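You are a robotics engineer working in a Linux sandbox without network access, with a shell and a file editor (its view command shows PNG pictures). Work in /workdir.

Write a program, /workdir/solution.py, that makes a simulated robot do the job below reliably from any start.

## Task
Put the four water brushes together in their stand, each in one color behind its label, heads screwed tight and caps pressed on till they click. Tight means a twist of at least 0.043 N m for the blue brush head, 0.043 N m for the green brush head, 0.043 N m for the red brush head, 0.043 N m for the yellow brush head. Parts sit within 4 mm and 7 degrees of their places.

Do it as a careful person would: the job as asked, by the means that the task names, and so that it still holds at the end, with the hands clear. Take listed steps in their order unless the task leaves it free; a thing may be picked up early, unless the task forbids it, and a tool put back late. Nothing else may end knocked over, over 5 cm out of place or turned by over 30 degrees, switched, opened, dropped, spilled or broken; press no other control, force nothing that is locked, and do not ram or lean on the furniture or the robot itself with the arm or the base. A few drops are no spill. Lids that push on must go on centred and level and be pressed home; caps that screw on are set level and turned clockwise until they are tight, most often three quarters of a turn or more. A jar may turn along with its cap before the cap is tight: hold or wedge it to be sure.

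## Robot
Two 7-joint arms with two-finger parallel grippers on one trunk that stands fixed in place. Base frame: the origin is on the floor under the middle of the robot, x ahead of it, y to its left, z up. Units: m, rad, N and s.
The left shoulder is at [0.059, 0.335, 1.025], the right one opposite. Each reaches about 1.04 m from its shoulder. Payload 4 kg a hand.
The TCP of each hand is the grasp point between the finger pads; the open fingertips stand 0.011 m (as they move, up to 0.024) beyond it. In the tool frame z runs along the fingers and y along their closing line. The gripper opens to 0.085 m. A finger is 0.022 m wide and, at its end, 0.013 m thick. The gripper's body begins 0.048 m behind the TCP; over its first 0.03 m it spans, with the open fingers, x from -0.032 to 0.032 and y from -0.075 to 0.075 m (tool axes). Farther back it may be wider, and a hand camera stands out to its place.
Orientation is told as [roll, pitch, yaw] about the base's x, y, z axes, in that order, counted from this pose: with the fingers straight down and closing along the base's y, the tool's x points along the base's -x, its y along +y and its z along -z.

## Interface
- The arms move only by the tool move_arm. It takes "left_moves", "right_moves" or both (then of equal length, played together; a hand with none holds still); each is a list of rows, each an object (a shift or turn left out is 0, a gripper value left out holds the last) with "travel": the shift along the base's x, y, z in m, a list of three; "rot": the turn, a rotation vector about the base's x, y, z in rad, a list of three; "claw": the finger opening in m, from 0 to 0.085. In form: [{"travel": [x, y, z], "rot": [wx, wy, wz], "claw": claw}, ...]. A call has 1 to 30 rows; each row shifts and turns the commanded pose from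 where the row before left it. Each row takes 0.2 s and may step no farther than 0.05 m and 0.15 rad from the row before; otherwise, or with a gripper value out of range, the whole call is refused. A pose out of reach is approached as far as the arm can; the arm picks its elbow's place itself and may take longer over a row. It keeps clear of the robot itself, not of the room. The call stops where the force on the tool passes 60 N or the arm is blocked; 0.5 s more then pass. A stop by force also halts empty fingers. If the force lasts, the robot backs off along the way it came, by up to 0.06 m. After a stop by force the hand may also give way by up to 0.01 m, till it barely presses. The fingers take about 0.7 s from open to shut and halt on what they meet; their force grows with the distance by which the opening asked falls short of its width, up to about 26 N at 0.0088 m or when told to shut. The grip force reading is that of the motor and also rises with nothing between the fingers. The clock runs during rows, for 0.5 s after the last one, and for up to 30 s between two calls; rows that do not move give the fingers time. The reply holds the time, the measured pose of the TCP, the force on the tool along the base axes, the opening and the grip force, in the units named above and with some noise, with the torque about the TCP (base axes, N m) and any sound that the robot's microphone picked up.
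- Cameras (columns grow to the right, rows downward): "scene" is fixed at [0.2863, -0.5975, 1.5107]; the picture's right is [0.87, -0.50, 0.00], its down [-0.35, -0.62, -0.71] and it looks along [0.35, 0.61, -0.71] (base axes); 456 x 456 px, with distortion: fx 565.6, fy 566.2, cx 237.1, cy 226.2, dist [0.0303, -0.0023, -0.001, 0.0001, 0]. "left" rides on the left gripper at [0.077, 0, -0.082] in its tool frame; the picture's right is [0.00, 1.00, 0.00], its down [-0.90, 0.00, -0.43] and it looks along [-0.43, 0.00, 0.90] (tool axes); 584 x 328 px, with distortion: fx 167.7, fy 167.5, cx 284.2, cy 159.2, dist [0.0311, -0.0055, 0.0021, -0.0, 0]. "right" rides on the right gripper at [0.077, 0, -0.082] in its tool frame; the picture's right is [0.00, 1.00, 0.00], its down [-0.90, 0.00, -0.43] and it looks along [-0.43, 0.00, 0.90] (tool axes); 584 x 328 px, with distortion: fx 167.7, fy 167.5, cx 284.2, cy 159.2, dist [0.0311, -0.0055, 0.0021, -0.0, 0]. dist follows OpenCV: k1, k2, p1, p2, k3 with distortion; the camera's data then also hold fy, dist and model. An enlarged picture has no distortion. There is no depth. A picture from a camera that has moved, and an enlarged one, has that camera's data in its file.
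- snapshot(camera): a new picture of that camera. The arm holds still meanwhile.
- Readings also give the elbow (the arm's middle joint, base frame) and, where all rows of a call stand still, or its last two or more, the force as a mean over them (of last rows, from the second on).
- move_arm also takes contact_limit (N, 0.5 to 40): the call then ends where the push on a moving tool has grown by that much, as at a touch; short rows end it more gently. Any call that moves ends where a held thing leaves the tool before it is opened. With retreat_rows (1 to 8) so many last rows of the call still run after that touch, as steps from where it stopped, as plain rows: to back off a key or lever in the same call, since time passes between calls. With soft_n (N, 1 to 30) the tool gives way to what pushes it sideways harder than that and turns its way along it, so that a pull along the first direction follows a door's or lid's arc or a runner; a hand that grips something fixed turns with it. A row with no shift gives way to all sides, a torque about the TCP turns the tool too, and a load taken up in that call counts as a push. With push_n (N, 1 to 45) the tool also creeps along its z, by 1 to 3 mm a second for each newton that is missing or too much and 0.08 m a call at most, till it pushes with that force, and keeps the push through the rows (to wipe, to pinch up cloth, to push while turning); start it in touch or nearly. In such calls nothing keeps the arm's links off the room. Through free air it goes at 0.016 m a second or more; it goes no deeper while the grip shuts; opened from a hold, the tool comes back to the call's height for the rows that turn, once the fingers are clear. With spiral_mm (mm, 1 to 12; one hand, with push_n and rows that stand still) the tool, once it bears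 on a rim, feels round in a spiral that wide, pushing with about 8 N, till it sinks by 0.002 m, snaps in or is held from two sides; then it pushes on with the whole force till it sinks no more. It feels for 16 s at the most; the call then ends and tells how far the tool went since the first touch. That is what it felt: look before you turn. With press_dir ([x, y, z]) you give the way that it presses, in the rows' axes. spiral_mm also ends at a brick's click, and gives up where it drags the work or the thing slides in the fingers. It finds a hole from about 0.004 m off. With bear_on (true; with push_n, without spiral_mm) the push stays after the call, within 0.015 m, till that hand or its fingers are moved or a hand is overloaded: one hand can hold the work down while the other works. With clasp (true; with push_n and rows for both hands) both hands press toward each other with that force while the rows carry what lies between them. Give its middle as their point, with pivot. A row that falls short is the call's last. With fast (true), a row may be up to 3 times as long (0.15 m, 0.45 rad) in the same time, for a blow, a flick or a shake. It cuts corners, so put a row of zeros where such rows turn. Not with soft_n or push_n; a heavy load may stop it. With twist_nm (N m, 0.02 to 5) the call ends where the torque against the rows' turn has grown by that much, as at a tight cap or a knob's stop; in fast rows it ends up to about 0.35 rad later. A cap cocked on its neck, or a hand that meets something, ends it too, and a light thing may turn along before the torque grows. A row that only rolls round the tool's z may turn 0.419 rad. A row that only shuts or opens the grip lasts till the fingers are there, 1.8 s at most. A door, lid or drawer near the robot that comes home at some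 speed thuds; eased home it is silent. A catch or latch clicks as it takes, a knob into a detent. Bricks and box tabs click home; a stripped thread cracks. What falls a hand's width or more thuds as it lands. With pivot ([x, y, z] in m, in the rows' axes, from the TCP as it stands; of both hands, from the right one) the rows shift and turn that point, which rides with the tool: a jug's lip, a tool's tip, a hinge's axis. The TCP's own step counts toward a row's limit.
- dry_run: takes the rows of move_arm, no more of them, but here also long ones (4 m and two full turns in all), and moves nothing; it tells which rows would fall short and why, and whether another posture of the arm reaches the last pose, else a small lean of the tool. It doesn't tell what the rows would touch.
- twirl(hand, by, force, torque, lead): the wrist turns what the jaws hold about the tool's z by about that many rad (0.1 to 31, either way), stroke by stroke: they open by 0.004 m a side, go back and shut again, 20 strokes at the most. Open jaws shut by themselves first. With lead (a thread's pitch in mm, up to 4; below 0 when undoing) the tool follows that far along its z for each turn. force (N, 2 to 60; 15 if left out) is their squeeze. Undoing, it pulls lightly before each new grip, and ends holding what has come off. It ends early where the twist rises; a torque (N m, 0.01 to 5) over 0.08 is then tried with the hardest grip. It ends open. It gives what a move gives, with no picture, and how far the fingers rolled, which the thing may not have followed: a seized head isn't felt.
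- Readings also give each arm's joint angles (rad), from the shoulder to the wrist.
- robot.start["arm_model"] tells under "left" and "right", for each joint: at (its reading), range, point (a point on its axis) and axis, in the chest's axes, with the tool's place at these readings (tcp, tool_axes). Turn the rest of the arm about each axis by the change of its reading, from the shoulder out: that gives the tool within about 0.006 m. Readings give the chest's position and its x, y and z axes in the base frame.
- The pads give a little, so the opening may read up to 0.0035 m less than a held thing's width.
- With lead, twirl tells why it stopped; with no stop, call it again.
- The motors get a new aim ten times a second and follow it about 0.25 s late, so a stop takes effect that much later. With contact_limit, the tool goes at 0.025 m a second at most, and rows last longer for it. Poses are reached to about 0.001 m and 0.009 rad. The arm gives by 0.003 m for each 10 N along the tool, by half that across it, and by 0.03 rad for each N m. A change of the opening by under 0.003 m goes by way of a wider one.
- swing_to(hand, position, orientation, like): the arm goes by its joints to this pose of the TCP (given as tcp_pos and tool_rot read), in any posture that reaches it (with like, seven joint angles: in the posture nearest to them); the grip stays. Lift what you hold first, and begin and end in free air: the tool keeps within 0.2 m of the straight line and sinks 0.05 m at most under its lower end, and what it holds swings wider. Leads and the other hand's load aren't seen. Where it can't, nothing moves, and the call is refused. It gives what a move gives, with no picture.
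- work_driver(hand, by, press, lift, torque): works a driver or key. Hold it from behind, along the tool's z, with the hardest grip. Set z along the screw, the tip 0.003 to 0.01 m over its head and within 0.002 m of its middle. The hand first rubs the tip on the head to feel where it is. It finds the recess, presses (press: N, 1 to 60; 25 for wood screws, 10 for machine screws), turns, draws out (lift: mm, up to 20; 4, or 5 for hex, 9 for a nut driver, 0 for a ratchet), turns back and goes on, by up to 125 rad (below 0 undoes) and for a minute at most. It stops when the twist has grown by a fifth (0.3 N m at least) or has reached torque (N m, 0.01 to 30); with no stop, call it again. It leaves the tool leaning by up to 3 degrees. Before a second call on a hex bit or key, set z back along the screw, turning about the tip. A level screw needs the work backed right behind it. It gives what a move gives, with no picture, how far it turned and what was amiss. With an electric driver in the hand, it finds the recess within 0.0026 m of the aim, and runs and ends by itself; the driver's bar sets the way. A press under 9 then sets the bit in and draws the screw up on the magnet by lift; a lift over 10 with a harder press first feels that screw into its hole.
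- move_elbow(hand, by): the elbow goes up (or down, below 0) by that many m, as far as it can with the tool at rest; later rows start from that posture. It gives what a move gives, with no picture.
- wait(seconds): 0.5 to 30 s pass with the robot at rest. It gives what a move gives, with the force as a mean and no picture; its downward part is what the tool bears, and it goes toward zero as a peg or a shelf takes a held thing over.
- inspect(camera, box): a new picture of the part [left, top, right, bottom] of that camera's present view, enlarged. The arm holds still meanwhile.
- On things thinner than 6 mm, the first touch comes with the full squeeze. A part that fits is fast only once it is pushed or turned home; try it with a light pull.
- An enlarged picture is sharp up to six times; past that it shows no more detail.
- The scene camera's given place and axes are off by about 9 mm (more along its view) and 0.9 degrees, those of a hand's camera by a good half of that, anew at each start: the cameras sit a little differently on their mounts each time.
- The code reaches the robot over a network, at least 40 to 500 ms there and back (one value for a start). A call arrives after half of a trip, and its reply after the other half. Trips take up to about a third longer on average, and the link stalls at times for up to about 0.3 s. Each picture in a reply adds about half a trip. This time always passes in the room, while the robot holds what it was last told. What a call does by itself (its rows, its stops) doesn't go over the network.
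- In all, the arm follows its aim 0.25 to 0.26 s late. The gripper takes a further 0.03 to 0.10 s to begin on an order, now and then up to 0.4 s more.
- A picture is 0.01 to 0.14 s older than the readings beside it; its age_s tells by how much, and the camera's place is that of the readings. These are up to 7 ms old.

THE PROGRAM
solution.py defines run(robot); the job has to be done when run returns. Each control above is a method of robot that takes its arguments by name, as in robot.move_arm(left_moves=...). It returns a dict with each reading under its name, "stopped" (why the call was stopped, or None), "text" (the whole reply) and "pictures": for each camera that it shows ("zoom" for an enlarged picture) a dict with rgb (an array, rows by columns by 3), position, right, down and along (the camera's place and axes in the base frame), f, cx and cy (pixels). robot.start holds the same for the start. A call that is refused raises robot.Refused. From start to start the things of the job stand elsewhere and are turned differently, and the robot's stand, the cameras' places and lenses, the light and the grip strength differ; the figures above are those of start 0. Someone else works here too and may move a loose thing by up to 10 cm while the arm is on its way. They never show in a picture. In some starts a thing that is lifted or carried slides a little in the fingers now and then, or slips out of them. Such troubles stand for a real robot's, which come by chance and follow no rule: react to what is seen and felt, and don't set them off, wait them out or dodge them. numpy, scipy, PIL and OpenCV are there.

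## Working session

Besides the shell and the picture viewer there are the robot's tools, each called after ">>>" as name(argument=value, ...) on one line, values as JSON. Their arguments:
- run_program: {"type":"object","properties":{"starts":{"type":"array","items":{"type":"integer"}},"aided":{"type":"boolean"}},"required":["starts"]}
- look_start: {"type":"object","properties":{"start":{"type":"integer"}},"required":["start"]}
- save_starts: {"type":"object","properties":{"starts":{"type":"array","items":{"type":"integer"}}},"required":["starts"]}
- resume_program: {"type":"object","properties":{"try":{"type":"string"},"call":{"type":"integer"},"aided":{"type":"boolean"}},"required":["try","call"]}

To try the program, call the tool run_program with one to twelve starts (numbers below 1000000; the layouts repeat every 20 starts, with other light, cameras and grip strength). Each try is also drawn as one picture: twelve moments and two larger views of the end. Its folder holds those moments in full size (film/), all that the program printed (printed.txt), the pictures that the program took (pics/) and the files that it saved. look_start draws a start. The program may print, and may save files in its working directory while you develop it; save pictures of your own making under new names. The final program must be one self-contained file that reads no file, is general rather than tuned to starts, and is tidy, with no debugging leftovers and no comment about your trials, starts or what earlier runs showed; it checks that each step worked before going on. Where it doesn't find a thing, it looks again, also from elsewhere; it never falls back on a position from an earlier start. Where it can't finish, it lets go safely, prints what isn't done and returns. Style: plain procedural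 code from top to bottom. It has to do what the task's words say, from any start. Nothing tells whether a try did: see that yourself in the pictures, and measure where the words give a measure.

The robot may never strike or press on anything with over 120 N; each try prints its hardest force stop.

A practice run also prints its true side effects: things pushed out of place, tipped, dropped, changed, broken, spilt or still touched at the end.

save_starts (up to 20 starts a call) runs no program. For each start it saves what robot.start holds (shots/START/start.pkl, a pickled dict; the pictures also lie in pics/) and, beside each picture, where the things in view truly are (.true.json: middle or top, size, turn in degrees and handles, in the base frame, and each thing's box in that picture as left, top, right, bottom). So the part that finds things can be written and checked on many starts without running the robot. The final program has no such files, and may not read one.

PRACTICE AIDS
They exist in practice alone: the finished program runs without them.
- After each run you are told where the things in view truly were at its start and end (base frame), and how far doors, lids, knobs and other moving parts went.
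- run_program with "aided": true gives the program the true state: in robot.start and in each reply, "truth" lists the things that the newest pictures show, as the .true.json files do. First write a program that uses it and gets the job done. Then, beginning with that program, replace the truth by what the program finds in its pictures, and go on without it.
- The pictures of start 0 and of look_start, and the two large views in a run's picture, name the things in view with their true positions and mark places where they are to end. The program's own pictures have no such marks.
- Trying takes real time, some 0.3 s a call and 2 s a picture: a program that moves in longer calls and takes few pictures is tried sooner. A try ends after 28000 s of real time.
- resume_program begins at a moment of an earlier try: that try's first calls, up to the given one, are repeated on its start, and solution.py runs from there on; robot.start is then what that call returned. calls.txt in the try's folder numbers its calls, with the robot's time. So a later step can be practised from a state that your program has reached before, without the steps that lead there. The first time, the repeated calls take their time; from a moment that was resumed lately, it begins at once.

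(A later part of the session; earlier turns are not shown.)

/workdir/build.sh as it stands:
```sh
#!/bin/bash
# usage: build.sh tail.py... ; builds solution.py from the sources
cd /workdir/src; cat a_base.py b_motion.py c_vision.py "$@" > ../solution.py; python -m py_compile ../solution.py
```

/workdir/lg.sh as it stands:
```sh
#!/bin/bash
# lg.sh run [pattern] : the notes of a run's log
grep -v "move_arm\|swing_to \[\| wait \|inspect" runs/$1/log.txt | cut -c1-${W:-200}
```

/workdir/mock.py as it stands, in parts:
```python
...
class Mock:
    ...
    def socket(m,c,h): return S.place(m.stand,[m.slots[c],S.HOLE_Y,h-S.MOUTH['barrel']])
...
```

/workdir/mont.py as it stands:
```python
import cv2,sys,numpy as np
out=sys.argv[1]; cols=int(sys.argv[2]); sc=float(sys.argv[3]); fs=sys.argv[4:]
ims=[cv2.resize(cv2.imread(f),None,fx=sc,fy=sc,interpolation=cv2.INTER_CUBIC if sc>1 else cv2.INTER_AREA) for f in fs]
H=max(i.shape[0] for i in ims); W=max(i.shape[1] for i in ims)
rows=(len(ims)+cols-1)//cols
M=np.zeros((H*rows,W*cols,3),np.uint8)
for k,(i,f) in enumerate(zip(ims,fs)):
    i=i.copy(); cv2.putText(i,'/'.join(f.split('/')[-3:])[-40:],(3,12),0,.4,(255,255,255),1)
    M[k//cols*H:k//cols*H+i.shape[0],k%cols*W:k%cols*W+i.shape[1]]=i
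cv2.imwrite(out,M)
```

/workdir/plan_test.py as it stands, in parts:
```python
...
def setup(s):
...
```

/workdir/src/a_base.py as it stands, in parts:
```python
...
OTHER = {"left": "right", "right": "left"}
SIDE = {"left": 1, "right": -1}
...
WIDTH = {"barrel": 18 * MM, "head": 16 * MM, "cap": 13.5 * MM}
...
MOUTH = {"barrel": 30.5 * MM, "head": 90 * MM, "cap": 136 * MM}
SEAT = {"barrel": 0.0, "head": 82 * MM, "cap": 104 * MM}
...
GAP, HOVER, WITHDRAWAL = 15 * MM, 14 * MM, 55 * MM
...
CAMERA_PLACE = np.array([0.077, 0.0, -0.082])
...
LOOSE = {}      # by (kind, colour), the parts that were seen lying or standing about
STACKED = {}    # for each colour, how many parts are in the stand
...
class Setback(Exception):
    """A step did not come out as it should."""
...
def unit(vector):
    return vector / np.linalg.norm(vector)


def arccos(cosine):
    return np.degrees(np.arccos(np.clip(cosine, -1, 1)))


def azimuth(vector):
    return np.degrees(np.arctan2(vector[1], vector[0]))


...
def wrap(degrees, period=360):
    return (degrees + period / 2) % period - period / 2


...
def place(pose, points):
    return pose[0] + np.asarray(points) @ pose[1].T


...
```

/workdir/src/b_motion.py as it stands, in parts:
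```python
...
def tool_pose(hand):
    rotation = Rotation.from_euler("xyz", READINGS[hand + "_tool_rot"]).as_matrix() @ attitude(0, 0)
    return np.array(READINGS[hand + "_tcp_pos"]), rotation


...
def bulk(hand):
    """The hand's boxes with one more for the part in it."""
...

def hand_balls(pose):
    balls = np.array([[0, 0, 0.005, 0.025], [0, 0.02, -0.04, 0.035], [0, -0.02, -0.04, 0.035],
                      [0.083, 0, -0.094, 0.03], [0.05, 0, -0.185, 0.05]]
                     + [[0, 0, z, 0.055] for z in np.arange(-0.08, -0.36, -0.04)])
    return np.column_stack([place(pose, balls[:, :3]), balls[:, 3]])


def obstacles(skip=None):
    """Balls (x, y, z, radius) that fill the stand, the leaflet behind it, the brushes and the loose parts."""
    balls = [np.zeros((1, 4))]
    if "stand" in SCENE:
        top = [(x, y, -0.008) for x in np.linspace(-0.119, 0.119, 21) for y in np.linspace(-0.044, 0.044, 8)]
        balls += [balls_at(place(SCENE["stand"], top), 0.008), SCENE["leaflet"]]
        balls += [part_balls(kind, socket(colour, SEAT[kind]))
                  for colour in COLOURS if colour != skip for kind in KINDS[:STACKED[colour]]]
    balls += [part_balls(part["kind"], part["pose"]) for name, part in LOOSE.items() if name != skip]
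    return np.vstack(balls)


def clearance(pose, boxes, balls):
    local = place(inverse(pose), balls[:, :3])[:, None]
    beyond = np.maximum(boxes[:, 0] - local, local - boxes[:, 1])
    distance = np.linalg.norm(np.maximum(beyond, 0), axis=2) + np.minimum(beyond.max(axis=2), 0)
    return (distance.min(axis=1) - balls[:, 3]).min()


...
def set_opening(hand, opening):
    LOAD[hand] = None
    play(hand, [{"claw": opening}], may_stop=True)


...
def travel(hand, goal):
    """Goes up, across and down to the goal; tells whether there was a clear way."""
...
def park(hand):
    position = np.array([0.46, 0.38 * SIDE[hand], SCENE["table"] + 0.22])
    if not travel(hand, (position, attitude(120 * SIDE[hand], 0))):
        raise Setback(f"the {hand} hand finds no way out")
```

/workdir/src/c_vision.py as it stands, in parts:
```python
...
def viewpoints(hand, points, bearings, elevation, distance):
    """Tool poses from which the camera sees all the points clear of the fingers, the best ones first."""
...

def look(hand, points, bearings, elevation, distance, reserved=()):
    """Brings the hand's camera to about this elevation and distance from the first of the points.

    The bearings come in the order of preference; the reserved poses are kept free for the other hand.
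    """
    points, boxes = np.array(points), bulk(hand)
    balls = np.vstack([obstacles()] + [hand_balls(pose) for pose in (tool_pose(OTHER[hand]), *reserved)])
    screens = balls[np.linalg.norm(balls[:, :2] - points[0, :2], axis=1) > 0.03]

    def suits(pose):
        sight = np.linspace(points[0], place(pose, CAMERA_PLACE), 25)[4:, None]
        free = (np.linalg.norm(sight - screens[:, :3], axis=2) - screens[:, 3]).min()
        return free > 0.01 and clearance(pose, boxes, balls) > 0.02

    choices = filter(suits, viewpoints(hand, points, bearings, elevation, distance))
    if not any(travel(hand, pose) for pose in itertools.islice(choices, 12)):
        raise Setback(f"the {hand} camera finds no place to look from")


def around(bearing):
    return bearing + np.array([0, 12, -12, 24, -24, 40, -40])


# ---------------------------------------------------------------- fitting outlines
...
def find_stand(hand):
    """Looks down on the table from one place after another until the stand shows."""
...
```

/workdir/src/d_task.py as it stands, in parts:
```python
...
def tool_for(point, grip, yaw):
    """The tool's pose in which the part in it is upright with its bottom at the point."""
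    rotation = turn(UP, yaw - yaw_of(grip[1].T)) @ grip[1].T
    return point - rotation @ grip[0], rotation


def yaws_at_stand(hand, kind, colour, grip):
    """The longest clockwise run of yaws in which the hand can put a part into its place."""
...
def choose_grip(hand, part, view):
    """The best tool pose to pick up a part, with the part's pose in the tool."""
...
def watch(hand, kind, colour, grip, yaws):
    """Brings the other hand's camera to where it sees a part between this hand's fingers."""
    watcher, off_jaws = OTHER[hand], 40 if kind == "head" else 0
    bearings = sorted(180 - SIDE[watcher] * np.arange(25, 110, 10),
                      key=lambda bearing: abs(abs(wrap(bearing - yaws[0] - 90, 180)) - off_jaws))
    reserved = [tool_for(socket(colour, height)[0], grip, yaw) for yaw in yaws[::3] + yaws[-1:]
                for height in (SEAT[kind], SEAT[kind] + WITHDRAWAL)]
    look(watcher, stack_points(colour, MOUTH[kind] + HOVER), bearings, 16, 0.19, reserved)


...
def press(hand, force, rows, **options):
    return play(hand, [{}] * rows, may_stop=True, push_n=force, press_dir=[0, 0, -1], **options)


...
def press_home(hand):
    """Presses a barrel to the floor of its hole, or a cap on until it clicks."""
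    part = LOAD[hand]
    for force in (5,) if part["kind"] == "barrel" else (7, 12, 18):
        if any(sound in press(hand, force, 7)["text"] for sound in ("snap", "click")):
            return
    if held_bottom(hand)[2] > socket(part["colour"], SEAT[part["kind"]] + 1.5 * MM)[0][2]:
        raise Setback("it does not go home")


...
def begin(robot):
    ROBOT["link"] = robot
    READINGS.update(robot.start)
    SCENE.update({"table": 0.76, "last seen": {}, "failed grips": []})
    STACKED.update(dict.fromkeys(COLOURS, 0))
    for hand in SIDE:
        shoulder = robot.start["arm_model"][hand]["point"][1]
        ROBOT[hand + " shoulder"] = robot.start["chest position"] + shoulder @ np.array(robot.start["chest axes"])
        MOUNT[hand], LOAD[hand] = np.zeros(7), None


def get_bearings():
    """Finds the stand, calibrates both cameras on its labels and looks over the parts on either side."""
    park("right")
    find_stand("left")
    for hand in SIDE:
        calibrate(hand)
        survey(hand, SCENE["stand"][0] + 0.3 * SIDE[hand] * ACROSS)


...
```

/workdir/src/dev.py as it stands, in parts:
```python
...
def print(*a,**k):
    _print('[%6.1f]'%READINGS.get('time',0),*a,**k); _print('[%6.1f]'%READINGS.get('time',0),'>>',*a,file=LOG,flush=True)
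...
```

```bash
cd /workdir && tail -n 30 v/m4.txt; tail -n 30 v/m5.txt; W=220 ./lg.sh m4 | head -70
```

```text
COLLISION 216 ('hands', 10)
COLLISION 220 ('hands', 11)
[ 339.9] blue head: the right camera finds no place to look from
[ 339.9] blue head: the right camera finds no place to look from
[ 339.9] blue head: the right camera finds no place to look from
[ 339.9] ABORT too many setbacks
MOCK 4 home 4 sim 340 s cpu 47 s calls 176 pics 33
[ 320.9] blue head: the right camera finds no place to look from
[ 320.9] blue head: the right camera finds no place to look from
[ 320.9] blue head: the right camera finds no place to look from
[ 320.9] ABORT too many setbacks
MOCK 5 home 4 sim 321 s cpu 47 s calls 173 pics 33
[   9.1]    VIEW v001_find_stand_left skew [0.0, 0.0, 0.0]
[  13.6]    VIEW v002_calibration_views_left skew [0.0, 0.0, 0.0]
[  20.5]    VIEW v003_calibration_views_left skew [-0.0, 0.0, 0.0]
[  34.3]    VIEW v004_calibration_views_left skew [-0.0, 0.0, 0.0]
[  42.1]    VIEW v005_calibration_views_left skew [0.0, -0.0, 0.0]
[  46.9]    VIEW v006_calibration_views_left skew [0.0, -0.0, 0.0]
[  46.9]    # calibrate (2.6s) ('left', [-2.0, -0.6, 5.1, 3.2, -7.9, 0.0, 0.5], [567.0, 12.0, 802.5], np.float64(-85.99), {'blue': np.float64(-0.09), 'green': np.float64(-0.03), 'red': np.float64(0.03), 'yellow': np.floa
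[  53.2]    VIEW v007_survey_left skew [0.0, 0.0, 0.0]
[  53.2]    # spot_parts (2.4s) 
        barrel yellow mid [550.9, 360.9, 782.5] axis [0.0, -1.0, 0.0] floor 8.0 score 0.99 true ([0.551, 0.361, 0.7825], 0, 90, 0)
        barrel red mid [658.8, 360.9, 782.5] axis [-0.0, -1.0, 0.0] floor 8.0 score 0.99 true ([0.659, 0.361, 0.7825], 0, 90, 0)
        barrel green mid [497.1, 251.0, 782.5] axis [-0.0, -1.0, 0.0] floor 8.0 score 0.99 true ([0.497, 0.251, 0.7825], 0, 90, 0)
        barrel blue mid [604.9, 251.0, 782.5] axis [0.0, -1.0, 0.0] floor 8.0 score 1.00 true ([0.605, 0.251, 0.7825], 0, 90, 0)
[  59.4]    VIEW v008_calibration_views_right skew [0.0, 0.0, 0.0]
[  66.2]    VIEW v009_calibration_views_right skew [0.0, -0.0, 0.0]
[  79.6]    VIEW v010_calibration_views_right skew [0.0, 0.0, 0.0]
[  87.0]    VIEW v011_calibration_views_right skew [0.0, -0.0, 0.0]
[  91.8]    VIEW v012_calibration_views_right skew [-0.0, -0.0, 0.0]
[  91.8]    # calibrate (1.9s) ('right', [-1.8, 0.4, -4.8, 1.2, 0.7, 8.1, 0.8], [567.0, 12.0, 802.5], np.float64(-86.03), {'blue': np.float64(-0.09), 'green': np.float64(-0.03), 'red': np.float64(0.03), 'yellow': np.floa
[  98.3]    VIEW v013_survey_right skew [0.0, -0.0, 0.0]
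[  98.3]    # spot_parts (4.5s) 
        cap yellow mid [617.8, -210.1, 789.0] axis [0.0, 0.0, 1.0] floor 8.0 score 0.86 true ([0.618, -0.21, 0.789], 0, 0, 0)
        cap red mid [617.8, -329.9, 789.0] axis [0.0, 0.0, 1.0] floor 8.0 score 0.89 true ([0.618, -0.33, 0.789], 0, 0, 0)
        cap green mid [628.8, -258.0, 789.0] axis [0.0, 0.0, 1.0] floor 8.0 score 0.90 true ([0.629, -0.258, 0.789], 0, 0, 0)
        head red mid [525.3, -211.8, 800.0] axis [0.0, 0.0, 1.0] floor 13.0 score 0.92 true ([0.528, -0.21, 0.795], 0, 0, 0)
        head yellow mid [514.8, -333.9, 795.0] axis [0.0, 0.0, 1.0] floor 8.0 score 0.95 true ([0.515, -0.334, 0.795], 0, 0, 0)
        head blue mid [527.9, -270.0, 795.0] axis [0.0, 0.0, 1.0] floor 8.0 score 1.00 true ([0.528, -0.27, 0.795], 0, 0, 0)
        cap blue mid [629.8, -383.9, 789.0] axis [0.0, 0.0, 1.0] floor 8.0 score 0.98 true ([0.63, -0.384, 0.789], 0, 0, 0)
        head green mid [527.8, -389.8, 795.0] axis [0.0, 0.0, 1.0] floor 8.0 score 0.99 true ([0.528, -0.39, 0.795], 0, 0, 0)
[  98.3] === MOUNT barrel blue 0
[ 107.7]    VIEW v014_check_stack_left skew [-0.0, 0.0, 0.0]
[ 107.7]    # fit_stand (0.2s) (np.True_, [np.float32(0.99)], [567.0, 12.1, 802.5], np.float64(-85.95), [0.567, 0.012, 0.8025], np.float64(-86.0))
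[ 107.7]    # locate (0.2s) ('cap', 'blue', 1, 'rel', [0.0, 0.0, 0.0], 'lean', [0.0, 0.0], 'score 0.00')
[ 107.7]    # locate (0.2s) ('head', 'blue', 1, 'rel', [0.0, 0.0, 0.0], 'lean', [0.0, 0.0], 'score 0.00')
[ 107.7]    # locate (0.2s) ('barrel', 'blue', 1, 'rel', [0.0, 0.0, 0.0], 'lean', [0.0, 0.0], 'score 0.00')
[ 116.7]    VIEW v015_find_part_left skew [0.0, 0.0, 0.0]
[ 116.7]    # spot_parts (0.7s) 
        barrel blue mid [604.9, 250.9, 782.5] axis [-0.0, -1.0, 0.0] floor 8.0 score 1.00 true ([0.605, 0.251, 0.7825], 0, 90, 0)
[ 116.7]    # choose_grip (0.0s) ('left', [604.9, 234.0, 794.1], -90, 'tilt', -43, 'peg', 0.0, 'room', 21.6)
[ 127.2]    VIEW v016_fetch_left skew [0.0, 0.0, 0.0]
[ 130.3]    !! MOCK gripped barrel blue [-1.7  0.1 15.6]
[ 154.2]    VIEW v017_aim_right skew [0.0, -0.0, 0.0]
[ 154.2]    # fit_stand (0.3s) (np.True_, [np.float32(0.99), np.float32(0.99)], [567.0, 12.1, 802.5], np.float64(-85.97), [0.567, 0.012, 0.8025], np.float64(-86.0))
[ 154.2]    # measure_grip barrel blue shift [-0.6, -0.1, 0.9] turn 0.0 score 0.99 bottom [568.7, 102.4, 816.3] true ([0.5686, 0.1024, 0.8615], 0, 0, 0)
[ 155.6]    # aim (1.0s) ('mouth', [567.7, 102.3, 802.5], 'bottom-mouth', [0.0, -0.0, 3.0], 'yaws', 364, 364)
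[ 155.6]    !! MOCK entered barrel blue off 0.17 lean 0.0
[ 157.7]    # enter (0.0s) [0.0, -0.0, -23.5]
[ 159.8]    # press (0.0s) [0.0, -0.0, -0.2]
[ 161.9]    # press (0.0s) [0.0, -0.0, -0.2]
[ 165.5]    VIEW v018_mount_right skew [0.0, -0.0, 0.0]
[ 165.5]    # fit_stand (0.2s) (np.True_, [np.float32(0.99)], [567.0, 12.0, 802.5], np.float64(-86.03), [0.567, 0.012, 0.8025], np.float64(-86.0))
[ 165.5]    # locate (0.2s) ('cap', 'blue', 1, 'rel', [0.0, 0.0, 0.0], 'lean', [0.0, 0.0], 'score 0.00')
[ 165.5]    # locate (0.2s) ('head', 'blue', 1, 'rel', [-0.1, 0.6, 1.7], 'lean', [0.3, 0.1], 'score 0.00')
[ 165.5]    # locate (0.2s) ('barrel', 'blue', 1, 'rel', [1.2, -0.0, 0.3], 'lean', [0.1, -1.1], 'score 0.91')
[ 165.5] === OK barrel blue ([0.5677, 0.1023, 0.817], 0, 0, 0)
[ 165.5] === MOUNT barrel green 0
[ 169.1]    VIEW v019_check_stack_left skew [0.0, 0.0, 0.0]
[ 169.1]    # fit_stand (0.2s) (np.True_, [np.float32(0.99)], [567.0, 12.1, 802.5], np.float64(-85.97), [0.567, 0.012, 0.8025], np.float64(-86.0))
[ 169.1]    # locate (0.2s) ('cap', 'green', 1, 'rel', [0.0, 0.0, 0.0], 'lean', [0.0, 0.0], 'score 0.00')
[ 169.1]    # locate (0.2s) ('head', 'green', 1, 'rel', [0.0, 0.0, 0.0], 'lean', [0.0, 0.0], 'score 0.00')
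[ 169.1]    # locate (0.2s) ('barrel', 'green', 1, 'rel', [0.0, 0.0, 0.0], 'lean', [0.0, 0.0], 'score 0.00')
[ 172.7]    VIEW v020_find_part_left skew [0.0, 0.0, 0.0]
[ 172.7]    # spot_parts (0.8s) 
        barrel green mid [497.0, 251.1, 782.5] axis [-0.0, -1.0, 0.0] floor 8.0 score 1.00 true ([0.497, 0.251, 0.7825], 0, 90, 0)
[ 172.7]    # choose_grip (0.1s) ('left', [497.0, 234.1, 794.1], -90, 'tilt', -43, 'peg', 0.0, 'room', 8.7)
[ 188.0]    VIEW v021_fetch_left skew [-0.0, -0.0, 0.0]
[ 191.2]    !! MOCK gripped barrel green [-1.8 -0.  15.5]
[ 212.5]    VIEW v022_aim_right skew [0.0, 0.0, 0.0]
[ 212.5]    # fit_stand (0.6s) (np.True_, [np.float32(0.99), np.float32(0.99)], [567.0, 12.0, 802.5], np.float64(-85.99), [0.567, 0.012, 0.8025], np.float64(-86.0))
[ 212.5]    # measure_grip barrel green shift [-0.7, -0.1, 0.8] turn -0.0 score 0.98 bottom [572.9, 42.5, 816.5] true ([0.5729, 0.0426, 0.8616], 0, 0, 0)
```

```bash
cd /workdir && awk '{t=$0; sub(/^\[ */,"",t); if (t+0>=191 && t+0<=226) print}' runs/m4/log.txt | cut -c1-230
```

```text
[ 191.2] 93 move_arm ['fetch', 'close_on'] left 6 {'contact_limit': 4} p [0.497  0.2341 0.7951] yaw -90 tilt -43 F [0, 0, 0] M [0, 0, 0.02] w 0.033 j [0.6, 1.0, -0.0, 1.5, 0.6, 1.2, -2.6]  ['']
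[ 191.2]    !! MOCK gripped barrel green [-1.8 -0.  15.5]
[ 192.8] 94 move_arm ['close_on', 'set_opening'] left 1 {} p [0.497  0.2341 0.7951] yaw -90 tilt -43 F [0, 0, 0] M [0, 0, -0.03] w 0.018000000000000002 j [0.6, 1.0, -0.0, 1.5, 0.6, 1.2, -2.6]  ['']
[ 194.3] 95 move_arm ['mount', 'fetch'] left 4 {} p [0.497  0.2341 0.8251] yaw -90 tilt -43 F [0, 0, 0] M [0, 0, 0.01] w 0.018000000000000002 j [0.6, 0.9, -0.0, 1.5, 0.6, 1.3, -2.5]  ['']
[ 196.9] 96 swing_to ['travel', 'swing'] right 0 {} p [ 0.5644 -0.039   0.8946] yaw -240 tilt 60 F [0, 0, 0] M [0, 0, 0.01] w 0.085 j [0.1, 1.1, 0.0, 1.0, -0.9, 1.6, -0.9]  ['']
[ 198.2] 97 move_arm ['aim', 'travel'] left 3 {} p [0.497  0.2341 0.9014] yaw -90 tilt -43 F [0, 0, 0] M [0, 0, 0.0] w 0.018000000000000002 j [0.6, 0.8, -0.0, 1.5, 0.6, 1.4, -2.5]  ['']
[ 204.1] 98 swing_to ['travel', 'swing'] left 0 {} p [0.5817 0.1747 0.9153] yaw -215 tilt -5 F [0, 0, 0] M [0, 0, 0.02] w 0.018000000000000002 j [0.7, 0.7, -0.0, 1.7, 1.1, 1.0, -0.8]  ['']
[ 210.0] 99 swing_to ['travel', 'swing'] left 0 {} p [0.5603 0.0417 0.9069] yaw 4 tilt 47 F [0, 0, 0] M [0, 0, 0.02] w 0.018000000000000002 j [0.8, 0.6, -0.0, 1.9, 1.5, 0.6, 0.9]  ['']
[ 211.8] 100 move_arm ['aim', 'travel'] left 2 {'contact_limit': 6} p [0.5603 0.0417 0.8785] yaw 4 tilt 47 F [0, 0, 0] M [0, 0, 0.0] w 0.018000000000000002 j [0.8, 0.6, -0.0, 2.0, 1.6, 0.6, 0.8]  ['']
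[ 212.5] 101 wait ['watch_picture', 'picture'] left 0 {'seconds': 0.5} p [0.5603 0.0417 0.8785] yaw 4 tilt 47 F [0, 0, 0] M [0, 0, -0.01] w 0.018000000000000002 j [0.8, 0.6, -0.0, 2.0, 1.6, 0.6, 0.8]  ['']
[ 212.5] 102 inspect ['watch_picture', 'picture'] right {'camera': 'right', 'box': [193, 64, 363, 160]} 
[ 212.5]    VIEW v022_aim_right skew [0.0, 0.0, 0.0]
[ 212.5]    # fit_stand (0.6s) (np.True_, [np.float32(0.99), np.float32(0.99)], [567.0, 12.0, 802.5], np.float64(-85.99), [0.567, 0.012, 0.8025], np.float64(-86.0))
[ 212.5]    # measure_grip barrel green shift [-0.7, -0.1, 0.8] turn -0.0 score 0.98 bottom [572.9, 42.5, 816.5] true ([0.5729, 0.0426, 0.8616], 0, 0, 0)
[ 213.9] 103 move_arm ['mount', 'aim'] left 2 {'contact_limit': 4} p [0.5593 0.0417 0.8675] yaw 4 tilt 47 F [0, 0, 0] M [0, 0, -0.02] w 0.018000000000000002 j [0.8, 0.7, -0.0, 2.0, 1.7, 0.6, 0.7]  ['']
[ 214.8] 104 move_arm ['aim', 'settle'] left 1 {} p [0.5593 0.0417 0.867 ] yaw 4 tilt 47 F [0, 0, 0] M [0, 0, -0.02] w 0.018000000000000002 j [0.8, 0.7, -0.0, 2.0, 1.7, 0.6, 0.7]  ['']
[ 214.8]    # aim (1.6s) ('mouth', [571.9, 42.5, 802.5], 'bottom-mouth', [0.0, 0.0, 2.5], 'yaws', 364, 364)
[ 214.8]    !! MOCK entered barrel green off 0.19 lean 0.0
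[ 214.8]    !! MOCK COLLISION ('hands', 10)
[ 216.9] 105 move_arm ['mount', 'enter'] left 7 {'contact_limit': 4} p [0.5593 0.0417 0.8405] yaw 4 tilt 47 F [0, 0, 0] M [0, 0, 0.0] w 0.018000000000000002 j [0.8, 0.7, -0.0, 2.0, 1.8, 0.6, 0.6]  ['']
[ 216.9]    # enter (0.0s) [0.0, 0.0, -24.0]
[ 219.0] 106 move_arm ['press_home', 'press'] left 7 {'push_n': 5} p [0.5593 0.0417 0.8339] yaw 4 tilt 47 F [0, 0, 0] M [0, 0, -0.01] w 0.018000000000000002 j [0.8, 0.7, -0.0, 2.0, 1.8, 0.6, 0.6]  ['']
[ 219.0]    # press (0.0s) [0.0, 0.0, -0.1]
[ 219.0]    !! MOCK COLLISION ('hands', 11)
[ 221.1] 107 move_arm ['press_home', 'press'] left 7 {'push_n': 5} p [0.5593 0.0417 0.8339] yaw 4 tilt 47 F [0, 0, 0] M [0, 0, -0.0] w 0.018000000000000002 j [0.8, 0.7, -0.0, 2.0, 1.8, 0.6, 0.6]  ['']
[ 221.1]    # press (0.0s) [0.0, 0.0, -0.1]
[ 222.7] 108 move_arm ['let_go', 'set_opening'] left 1 {} p [0.5593 0.0417 0.8339] yaw 4 tilt 47 F [0, 0, 0] M [0, 0, -0.02] w 0.033 j [0.8, 0.7, -0.0, 2.0, 1.8, 0.6, 0.6]  ['']
[ 224.0] 109 move_arm ['mount', 'let_go'] left 3 {} p [0.5593 0.0417 0.8889] yaw 4 tilt 47 F [0, 0, 0] M [0, 0, 0.01] w 0.033 j [0.8, 0.6, -0.0, 2.0, 1.6, 0.6, 0.8]  ['']
[ 224.7] 110 wait ['watch_picture', 'picture'] left 0 {'seconds': 0.5} p [0.5593 0.0417 0.8889] yaw 4 tilt 47 F [0, 0, 0] M [0, 0, 0.02] w 0.033 j [0.8, 0.6, -0.0, 2.0, 1.6, 0.6, 0.8]  ['']
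[ 224.7] 111 inspect ['watch_picture', 'picture'] right {'camera': 'right', 'box': [193, 64, 363, 160]} 
[ 224.7]    VIEW v023_mount_right skew [0.0, 0.0, 0.0]
[ 224.7]    # fit_stand (0.5s) (np.True_, [np.float32(0.98)], [567.0, 12.0, 802.5], np.float64(-86.02), [0.567, 0.012, 0.8025], np.float64(-86.0))
[ 224.7]    # locate (0.4s) ('cap', 'green', 1, 'rel', [0.0, 0.0, 0.0], 'lean', [0.0, 0.0], 'score 0.00')
[ 224.7]    # locate (0.3s) ('head', 'green', 1, 'rel', [0.0, 0.0, 0.0], 'lean', [0.0, 0.0], 'score 0.00')
[ 224.7]    # locate (0.5s) ('barrel', 'green', 1, 'rel', [1.1, 0.2, 0.1], 'lean', [0.2, -0.8], 'score 0.85')
[ 224.7] === OK barrel green ([0.5719, 0.0424, 0.817], 0, 0, 0)
[ 224.7] === MOUNT barrel red 0
[ 225.9] 112 move_arm ['look', 'travel'] left 1 {} p [0.5593 0.0417 0.9126] yaw 4 tilt 47 F [0, 0, 0] M [0, 0, -0.03] w 0.033 j [0.8, 0.6, -0.0, 1.9, 1.5, 0.6, 0.9]  ['']
```

```bash
cd /workdir && cat > ed.py <<'EOF'
a='/workdir/src/a_base.py'; b='/workdir/src/b_motion.py'; c='/workdir/src/c_vision.py'; d='/workdir/src/d_task.py'; dev='/workdir/src/dev.py'; mock='/workdir/mock.py'
def sub(path, old, new, count=1):
    s=open(path).read()
    assert old in s, (path, old[:60])
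    open(path,'w').write(s.replace(old,new,count))
def cut(path, start, end, new):
    s=open(path).read(); i=s.index(start); j=s.index(end,i) if end else len(s)
    open(path,'w').write(s[:i]+new+s[j:])
EOF
cat > mk.sh <<'EOF'
#!/bin/bash
# mk.sh "starts" [options] : mock runs, two at a time
cd /workdir; export OMP_NUM_THREADS=1 OPENBLAS_NUM_THREADS=1
S="$1"; shift
echo $S | tr ' ' '\n' | xargs -P 2 -I{} sh -c "python mock.py {} $* > v/m{}.txt 2>&1"
for s in $S; do tail -n ${N:-12} v/m$s.txt | cut -c1-200; done
EOF
chmod +x mk.sh; python - <<'EOF'
from ed import *
cut(b,'def hand_balls(','def obstacles(','''def hand_balls(pose, opening=0.035):
    half = opening / 2
    side = [[0, half + 0.005, 0.006, 0.019], [0, half + 0.015, -0.036, 0.03], [0, 0.022, -0.08, 0.046],
            [0, 0.022, -0.125, 0.048]]
    balls = np.vstack([side, np.multiply(side, [1, -1, 1, 1]), [0.083, 0, -0.094, 0.035], [0.045, 0, -0.185, 0.055],
                       [[0, 0, z, 0.055] for z in np.arange(-0.16, -0.36, -0.04)]])
    return np.column_stack([place(pose, balls[:, :3]), balls[:, 3]])


''')
sub(b,'def hand_balls(pose, opening=0.035):\n    half = opening / 2\n    side = [[0, half + 0.005, 0.006, 0.019], [0, half + 0.015, -0.036, 0.03], [0, 0.022, -0.08, 0.046],\n            [0, 0.022, -0.125, 0.048]]',
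 'def hand_balls(pose):\n    """Balls (x, y, z, radius) that fill a hand with narrowly opened fingers."""\n    side = [[0, 0.02, 0.006, 0.019], [0, 0.03, -0.036, 0.03], [0, 0.022, -0.08, 0.046], [0, 0.022, -0.125, 0.048]]')
cut(c,'    points, boxes = np.array(points), bulk(hand)','def around(','''    points, boxes = np.array(points), bulk(hand)
    poses = viewpoints(hand, points, bearings, elevation, distance)

    def suits(pose, balls):
        screens = balls[np.linalg.norm(balls[:, :2] - points[0, :2], axis=1) > 0.03]
        sight = np.linspace(points[0], place(pose, CAMERA_PLACE), 25)[4:, None]
        free = (np.linalg.norm(sight - screens[:, :3], axis=2) - screens[:, 3]).min()
        return free > 0.008 and clearance(pose, boxes, balls) > 0.016

    for _ in range(2):
        balls = np.vstack([obstacles()] + [hand_balls(pose) for pose in (tool_pose(OTHER[hand]), *reserved)])
        if any(travel(hand, pose) for pose in itertools.islice((pose for pose in poses if suits(pose, balls)), 12)):
            return
        park(OTHER[hand])
    raise Setback(f"the {hand} camera finds no place to look from")


''')
sub(d,'''        if any(sound in press(hand, force, 7)["text"] for sound in ("snap", "click")):
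            return''','''        heard = press(hand, force, 7)["text"]
        if "snap" in heard or "click" in heard:
            return''')
sub(d,'''    park("right")
    find_stand("left")''','''    for hand in SIDE:
        set_opening(hand, WIDTH["barrel"] + GAP)
    park("right")
    find_stand("left")''')
EOF
./build.sh d_task.py dev.py; ./mk.sh "4 5"
```

```text
[ 520.9] green head: the left camera finds no place to look from
[ 533.5] green head: the left camera finds no place to look from
[ 547.7] green head: the left camera finds no place to look from
[ 547.7] ABORT too many setbacks
MOCK 4 home 5 sim 548 s cpu 79 s calls 283 pics 43
[ 367.5] blue head: the left camera finds no place to look from
[ 376.6] blue head: the left camera finds no place to look from
[ 390.0] blue head: the left camera finds no place to look from
[ 390.0] ABORT too many setbacks
MOCK 5 home 4 sim 390 s cpu 66 s calls 208 pics 38
```

```bash
cd /workdir && python - <<'EOF'
from ed import *
sub(c,'''    The bearings come in the order of preference; the reserved poses are kept free for the other hand.
''','''    The bearings come in the order of preference. The reserved poses are kept free for the other hand,
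    and in the first of them it must not hide the point.
''')
cut(c,'    def suits(pose, balls):','    raise Setback(f"the {hand} camera finds no place','''    for _ in range(2):
        balls = [obstacles()] + [hand_balls(pose) for pose in (*reserved, tool_pose(OTHER[hand]))]
        screens, balls = np.vstack(balls[:2]), np.vstack(balls)
        screens = screens[np.linalg.norm(screens[:, :2] - points[0, :2], axis=1) > 0.035]
        suitable = (pose for pose in poses if clearance(pose, boxes, balls) > 0.016
                    and in_sight(points[0], place(pose, CAMERA_PLACE), screens))
        if any(travel(hand, pose) for pose in itertools.islice(suitable, 12)):
            return
        park(OTHER[hand])
''')
sub(c,'def look(hand','''def in_sight(point, origin, screens):
    sight = np.linspace(point, origin, 25)[4:, None]
    return (np.linalg.norm(sight - screens[:, :3], axis=2) - screens[:, 3]).min() > 0.006


def look(hand''')
sub(d,'for height in (SEAT[kind], SEAT[kind] + WITHDRAWAL)]','for height in (MOUTH[kind] + HOVER, SEAT[kind], SEAT[kind] + WITHDRAWAL)]')
EOF
cat > watch_test.py <<'EOF'
from plan_test import *
got={}
def fake_travel(h,pose): got['p']=pose; return True
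S.travel=fake_travel
def fail(h): raise S.Setback('x')
S.park=fail
for s in map(int,sys.argv[1:]):
    setup(s); out=[]; t0=time.time()
    order=sorted(S.COLOURS,key=lambda c:-S.socket(c)[0][1])
    for k in S.KINDS:
        for col in order:
            h='left' if k=='barrel' else 'right'
            if (k,col) not in S.LOOSE: S.STACKED[col]+=1; out.append('-'); continue
            tool,grip=S.choose_grip(h,S.LOOSE[k,col],None); y=S.yaws_at_stand(h,k,col,grip); del S.LOOSE[k,col]
            t=S.tool_for(S.socket(col,S.SEAT[k])[0],grip,y[0]); tl=np.degrees(np.arctan2(-t[1][2,0],-t[1][2,2]))
            try:
                S.watch(h,k,col,grip,y); v=S.place(got['p'],S.CAMERA_PLACE)-S.socket(col,S.MOUTH[k]+S.HOVER)[0]
                o='b%.0f e%.0f d%.0f j%.0f'%(S.azimuth(v)%360,90-S.arccos(S.unit(v)[2]),100*np.linalg.norm(v),abs(S.wrap(S.azimuth(v)-y[0]-90,180)))
            except S.Setback: o='FAIL'
            out.append('%s%.0f y%.0f/%d %s'%(k[0],tl,y[0]%360,len(y),o))
            S.STACKED[col]+=1
    print(s,'%.0fs'%(time.time()-t0)); [print('   ',' | '.join(out[i:i+4])) for i in (0,4,8)]
EOF
./build.sh d_task.py; export OMP_NUM_THREADS=1 OPENBLAS_NUM_THREADS=1; python watch_test.py 4 5 7 > v/w1.txt & python watch_test.py 0 11 19 > v/w2.txt; wait; cat v/w1.txt v/w2.txt
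```

```text
4 18s
    b47 y4/1 b275 e16 d19 j1 | b47 y4/1 b275 e16 d19 j1 | b55 y4/1 b275 e16 d19 j1 | b-55 y184/1 b275 e16 d19 j1
    h-0 y314/20 b85 e28 d19 j41 | h-8 y4/20 b135 e16 d27 j41 | h-8 y354/19 b125 e16 d27 j41 | h-8 y354/19 b125 e16 d27 j41
    c-0 y214/1 b125 e16 d23 j1 | c-0 y214/1 b115 e40 d19 j9 | c-0 y214/1 b115 e40 d19 j9 | c-0 y204/1 b115 e40 d19 j1
5 16s
    b47 y11/1 b285 e16 d19 j4 | b47 y11/1 b285 e16 d19 j4 | b-55 y191/1 b285 e16 d19 j4 | b-55 y191/1 b285 e16 d19 j4
    h-22 y261/11 b135 e28 d19 j36 | h-15 y261/9 b125 e16 d23 j46 | h-15 y271/10 b145 e16 d23 j36 | h-8 y271/10 b145 e16 d23 j36
    c-15 y221/1 b135 e28 d19 j4 | c-15 y211/1 b115 e40 d19 j6 | c-8 y201/1 b115 e16 d27 j4 | c-8 y201/1 b115 e16 d27 j4
7 22s
    b47 y356/1 b275 e16 d19 j9 | b47 y356/1 b265 e16 d19 j1 | b-55 y176/1 b265 e16 d19 j1 | b-55 y176/1 b265 e16 d19 j1
    h-0 y316/20 b85 e28 d19 j39 | h-8 y6/20 b155 e16 d27 j59 | h-8 y356/20 b115 e16 d27 j29 | h-8 y356/20 b125 e16 d27 j39
    c-0 y216/1 b125 e16 d23 j1 | c-0 y216/1 b115 e16 d27 j11 | c-0 y206/1 b115 e16 d27 j1 | c-0 y206/1 b115 e16 d27 j1
0 18s
    b-55 y197/1 b285 e16 d19 j2 | b-55 y197/1 b285 e16 d19 j2 | b47 y17/1 b285 e16 d19 j2 | b47 y17/1 b285 e16 d19 j2
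    h-15 y287/14 b145 e16 d23 j52 | h-8 y287/11 b155 e16 d23 j42 | h-0 y347/13 b115 e16 d27 j38 | h-0 y167/13 b125 e16 d23 j48
    c-8 y227/1 b135 e16 d23 j2 | c-8 y227/1 b145 e16 d19 j8 | c-8 y217/1 b125 e28 d19 j2 | c-0 y207/1 b115 e16 d27 j2
11 15s
    b55 y347/1 b265 e16 d19 j8 | b55 y347/1 b265 e16 d19 j8 | b-55 y167/1 b265 e16 d19 j8 | b-55 y167/1 b265 e16 d19 j8
    h-22 y247/8 b115 e16 d23 j42 | h-15 y257/11 b125 e16 d23 j42 | h-8 y277/13 b145 e16 d23 j42 | h-8 y327/18 b95 e16 d27 j38
    c-22 y217/1 b125 e16 d23 j2 | c-15 y207/1 b115 e16 d27 j2 | c-8 y207/1 b115 e16 d27 j2 | c-0 y197/1 b105 e16 d27 j2
19 20s
    b47 y358/1 b265 e16 d19 j3 | b47 y358/1 b265 e16 d19 j3 | b-55 y178/1 b265 e16 d19 j3 | b-55 y178/1 b265 e16 d19 j3
    h-0 y318/20 b85 e28 d19 j37 | h-8 y358/20 b115 e16 d27 j27 | h-8 y358/20 b115 e16 d27 j27 | h-8 y348/19 b115 e16 d27 j37
    c-0 y218/1 b125 e16 d23 j3 | c-0 y218/1 b145 e16 d23 j17 | c-0 y208/1 b115 e16 d27 j3 | c-0 y208/1 b115 e16 d27 j3
```

```bash
cd /workdir && ./build.sh d_task.py dev.py; ./mk.sh "4 5"
```

```text
[1073.3] Not done: blue head
MOCK 4 home 12 sim 1073 s cpu 117 s calls 585 pics 73
[ 526.2] green head: it is not to be made out between the fingers
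[ 542.7] green head: it is not to be made out between the fingers
[ 559.1] green head: it is not to be made out between the fingers
[ 559.1] ABORT too many setbacks
MOCK 5 home 5 sim 559 s cpu 86 s calls 315 pics 46
```

```bash
cd /workdir && W=200 ./lg.sh m5 | tail -n 32; W=200 ./lg.sh m4 | grep -A40 "MOUNT cap blue" | cut -c1-150 | head -42; python mont.py v/a.png 2 1 $(ls runs/m5/v04[0-3]*.png)
```

```text
[ 493.4]    # spot_parts (1.8s) 
        head yellow mid [627.9, -330.1, 795.0] axis [0.0, 0.0, 1.0] floor 8.0 score 0.98 true ([0.628, -0.33, 0.795], 0, 0, 0)
        head green mid [619.8, -382.0, 795.0] axis [0.0, 0.0, 1.0] floor 8.0 score 0.99 true ([0.62, -0.382, 0.795], 0, 0, 0)
[ 493.4]    # choose_grip (2.7s) ('right', [621.8, -378.6, 797.0], 60, 'tilt', -15, 'peg', np.float64(0.2), 'room', 15.1)
[ 501.8]    VIEW v041_fetch_right skew [0.0, 0.0, -0.0]
[ 504.9]    !! MOCK gripped head green [-0.3 -0.2 16. ]
[ 526.2]    VIEW v042_aim_left skew [0.0, 0.0, 0.0]
[ 526.2]    # fit_stand (0.3s) (np.True_, [np.float32(0.99), np.float32(0.99)], [690.9, -4.9, 802.5], np.float64(-79.01), [0.691, -0.005, 0.8025], np.float64(-79.0))
[ 526.2]    # measure_grip head green shift [0.0, 0.0, 0.0] turn 0.0 score 0.14 bottom [692.1, 25.9, 876.0] true ([0.6921, 0.0258, 0.902], 0, 0, 0)
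[ 526.2] >> green head: it is not to be made out between the fingers
[ 526.2] === MOUNT head green 1
[ 533.4]    VIEW v043_check_stack_right skew [0.0, -0.0, 0.0]
[ 533.4]    # fit_stand (0.2s) (np.True_, [np.float32(0.99)], [691.0, -5.0, 802.5], np.float64(-79.04), [0.691, -0.005, 0.8025], np.float64(-79.0))
[ 533.4]    # locate (0.2s) ('cap', 'green', 1, 'rel', [0.0, 0.0, 0.0], 'lean', [0.0, 0.0], 'score 0.00')
[ 533.4]    # locate (0.2s) ('head', 'green', 1, 'rel', [2.2, -1.9, -8.7], 'lean', [-0.9, -1.3], 'score 0.11')
[ 533.4]    # locate (0.2s) ('barrel', 'green', 1, 'rel', [0.3, -0.8, 0.8], 'lean', [-0.5, -0.2], 'score 0.84')
[ 542.7]    VIEW v044_aim_left skew [0.0, 0.0, 0.0]
[ 542.7]    # fit_stand (0.3s) (np.True_, [np.float32(0.99), np.float32(0.99)], [691.0, -5.0, 802.5], np.float64(-79.03), [0.691, -0.005, 0.8025], np.float64(-79.0))
[ 542.7]    # measure_grip head green shift [0.0, 0.0, 0.0] turn 0.0 score 0.14 bottom [692.2, 25.8, 876.0] true ([0.6922, 0.0257, 0.902], 0, 0, 0)
[ 542.7] >> green head: it is not to be made out between the fingers
[ 542.7] === MOUNT head green 2
[ 549.9]    VIEW v045_check_stack_right skew [0.0, 0.0, 0.0]
[ 549.9]    # fit_stand (0.2s) (np.True_, [np.float32(0.99)], [691.0, -5.0, 802.5], np.float64(-79.03), [0.691, -0.005, 0.8025], np.float64(-79.0))
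[ 549.9]    # locate (0.2s) ('cap', 'green', 1, 'rel', [0.0, 0.0, 0.0], 'lean', [0.0, 0.0], 'score 0.00')
[ 549.9]    # locate (0.2s) ('head', 'green', 1, 'rel', [-0.4, -2.5, -8.5], 'lean', [-1.4, -0.1], 'score 0.10')
[ 549.9]    # locate (0.2s) ('barrel', 'green', 1, 'rel', [0.1, -1.3, 1.3], 'lean', [-0.9, -0.1], 'score 0.87')
[ 559.1]    VIEW v046_aim_left skew [0.0, 0.0, 0.0]
[ 559.1]    # fit_stand (0.3s) (np.True_, [np.float32(0.99), np.float32(0.99)], [691.0, -5.0, 802.5], np.float64(-79.02), [0.691, -0.005, 0.8025], np.float64(-79.0))
[ 559.1]    # measure_grip head green shift [0.0, 0.0, 0.0] turn 0.0 score 0.14 bottom [692.2, 25.8, 876.0] true ([0.6922, 0.0257, 0.902], 0, 0, 0)
[ 559.1] >> green head: it is not to be made out between the fingers
[ 559.1] >> ABORT too many setbacks
[ 559.1] cpu 86.104355074
[ 875.1] === MOUNT cap blue 0
[ 878.3]    VIEW v054_check_stack_right skew [0.0, 0.0, 0.0]
[ 878.3]    # fit_stand (0.2s) (np.True_, [np.float32(0.98)], [567.1, 12.1, 802.5], np.float64(-85.96), [0.567, 0.012, 0.8025], np.float64(-86.0))
[ 878.3]    # locate (0.2s) ('cap', 'blue', 1, 'rel', [-0.1, 0.1, -0.0], 'lean', [0.0, 0.0], 'score 0.01')
[ 878.3]    # locate (0.2s) ('head', 'blue', 1, 'rel', [1.1, -0.9, 2.5], 'lean', [-0.5, -0.5], 'score 0.74')
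[ 882.6]    VIEW v055_find_part_right skew [0.0, 0.0, 0.0]
[ 882.6]    # spot_parts (0.6s) 
        cap blue mid [629.9, -384.0, 789.0] axis [0.0, 0.0, 1.0] floor 8.0 score 1.00 true ([0.63, -0.384, 0.789], 0, 0, 0)
[ 882.6]    # choose_grip (0.8s) ('right', [629.9, -384.0, 808.6], -60, 'tilt', 0, 'peg', 0.0, 'room', 34.3)
[ 887.9]    VIEW v056_fetch_right skew [0.0, 0.0, 0.0]
[ 891.1]    !! MOCK gripped cap blue [-0.   0.1 11.8]
[ 910.4]    VIEW v057_aim_left skew [0.0, -0.0, 0.0]
[ 910.4]    # fit_stand (0.3s) (np.True_, [np.float32(0.98), np.float32(0.97)], [567.1, 12.1, 802.5], np.float64(-85.96), [0.567, 0.012, 0.8025], np.f
[ 910.4]    # measure_grip cap blue shift [-0.1, -0.0, 1.2] turn -0.1 score 0.94 bottom [567.6, 102.3, 920.8] true ([0.5677, 0.1024, 0.942], 0, 0, 0)
[ 910.4]    # locate (0.4s) ('head', 'blue', 2, 'rel', [0.2, -0.0, -0.1], 'lean', [0.0, 0.0], 'score 0.74')
[ 912.7]    # aim (1.6s) ('mouth', [567.7, 102.2, 907.9], 'bottom-mouth', [0.0, 0.0, 2.5], 'yaws', 214, 214)
[ 912.7]    !! MOCK entered cap blue off 0.12 lean 0.1
[ 915.0]    # enter (0.0s) [0.0, 0.0, -25.5]
[ 917.1]    # press (0.0s) [0.0, -0.2, -0.2]
[ 920.7]    VIEW v058_mount_left skew [0.0, -0.0, 0.0]
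[ 920.7]    # fit_stand (0.2s) (np.True_, [np.float32(0.98)], [567.0, 12.0, 802.5], np.float64(-85.99), [0.567, 0.012, 0.8025], np.float64(-86.0))
[ 920.7]    # locate (0.2s) ('cap', 'blue', 1, 'rel', [-1.4, -1.0, 0.8], 'lean', [-0.5, 0.7], 'score 0.87')
[ 920.7] === OK cap blue ([0.5677, 0.1023, 0.897], 0, 0, 0)
[ 920.7] === MOUNT cap green 0
[ 929.0]    VIEW v059_check_stack_right skew [0.0, -0.0, 0.0]
[ 929.0]    # fit_stand (0.2s) (np.True_, [np.float32(0.99)], [567.1, 12.0, 802.5], np.float64(-86.03), [0.567, 0.012, 0.8025], np.float64(-86.0))
[ 929.0]    # locate (0.2s) ('cap', 'green', 1, 'rel', [1.4, -0.2, -1.5], 'lean', [-0.1, -0.6], 'score 0.01')
[ 929.0]    # locate (0.2s) ('head', 'green', 1, 'rel', [0.6, -1.6, 1.5], 'lean', [-0.8, -0.4], 'score 0.77')
[ 933.5]    VIEW v060_find_part_right skew [0.0, 0.0, 0.0]
[ 933.5]    # spot_parts (0.6s) 
        cap green mid [628.9, -258.0, 789.0] axis [0.0, 0.0, 1.0] floor 8.0 score 0.99 true ([0.629, -0.258, 0.789], 0, 0, 0)
[ 933.5]    # choose_grip (0.9s) ('right', [628.9, -258.0, 808.6], -50, 'tilt', 0, 'peg', 0.0, 'room', 26.1)
[ 938.7]    VIEW v061_fetch_right skew [0.0, 0.0, 0.0]
[ 941.9]    !! MOCK gripped cap green [-0.   0.1 11.8]
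[ 957.0]    VIEW v062_aim_left skew [-0.0, 0.0, 0.0]
[ 957.0]    # fit_stand (0.3s) (np.True_, [np.float32(0.99), np.float32(0.98)], [567.0, 12.0, 802.5], np.float64(-86.01), [0.567, 0.012, 0.8025], np.f
[ 957.0]    # measure_grip cap green shift [-0.2, -0.0, 1.1] turn -0.9 score 0.89 bottom [571.8, 42.3, 920.9] true ([0.5719, 0.0424, 0.942], 0, 0, 0)
[ 957.0]    # locate (0.3s) ('head', 'green', 2, 'rel', [0.1, -0.1, -0.0], 'lean', [-0.0, 0.0], 'score 0.78')
[ 959.2]    # aim (1.2s) ('mouth', [571.9, 42.4, 908.0], 'bottom-mouth', [0.0, 0.0, 2.5], 'yaws', 214, 214)
[ 959.2]    !! MOCK entered cap green off 0.14 lean 0.9
[ 961.5]    # enter (0.0s) [0.0, 0.0, -25.5]
```

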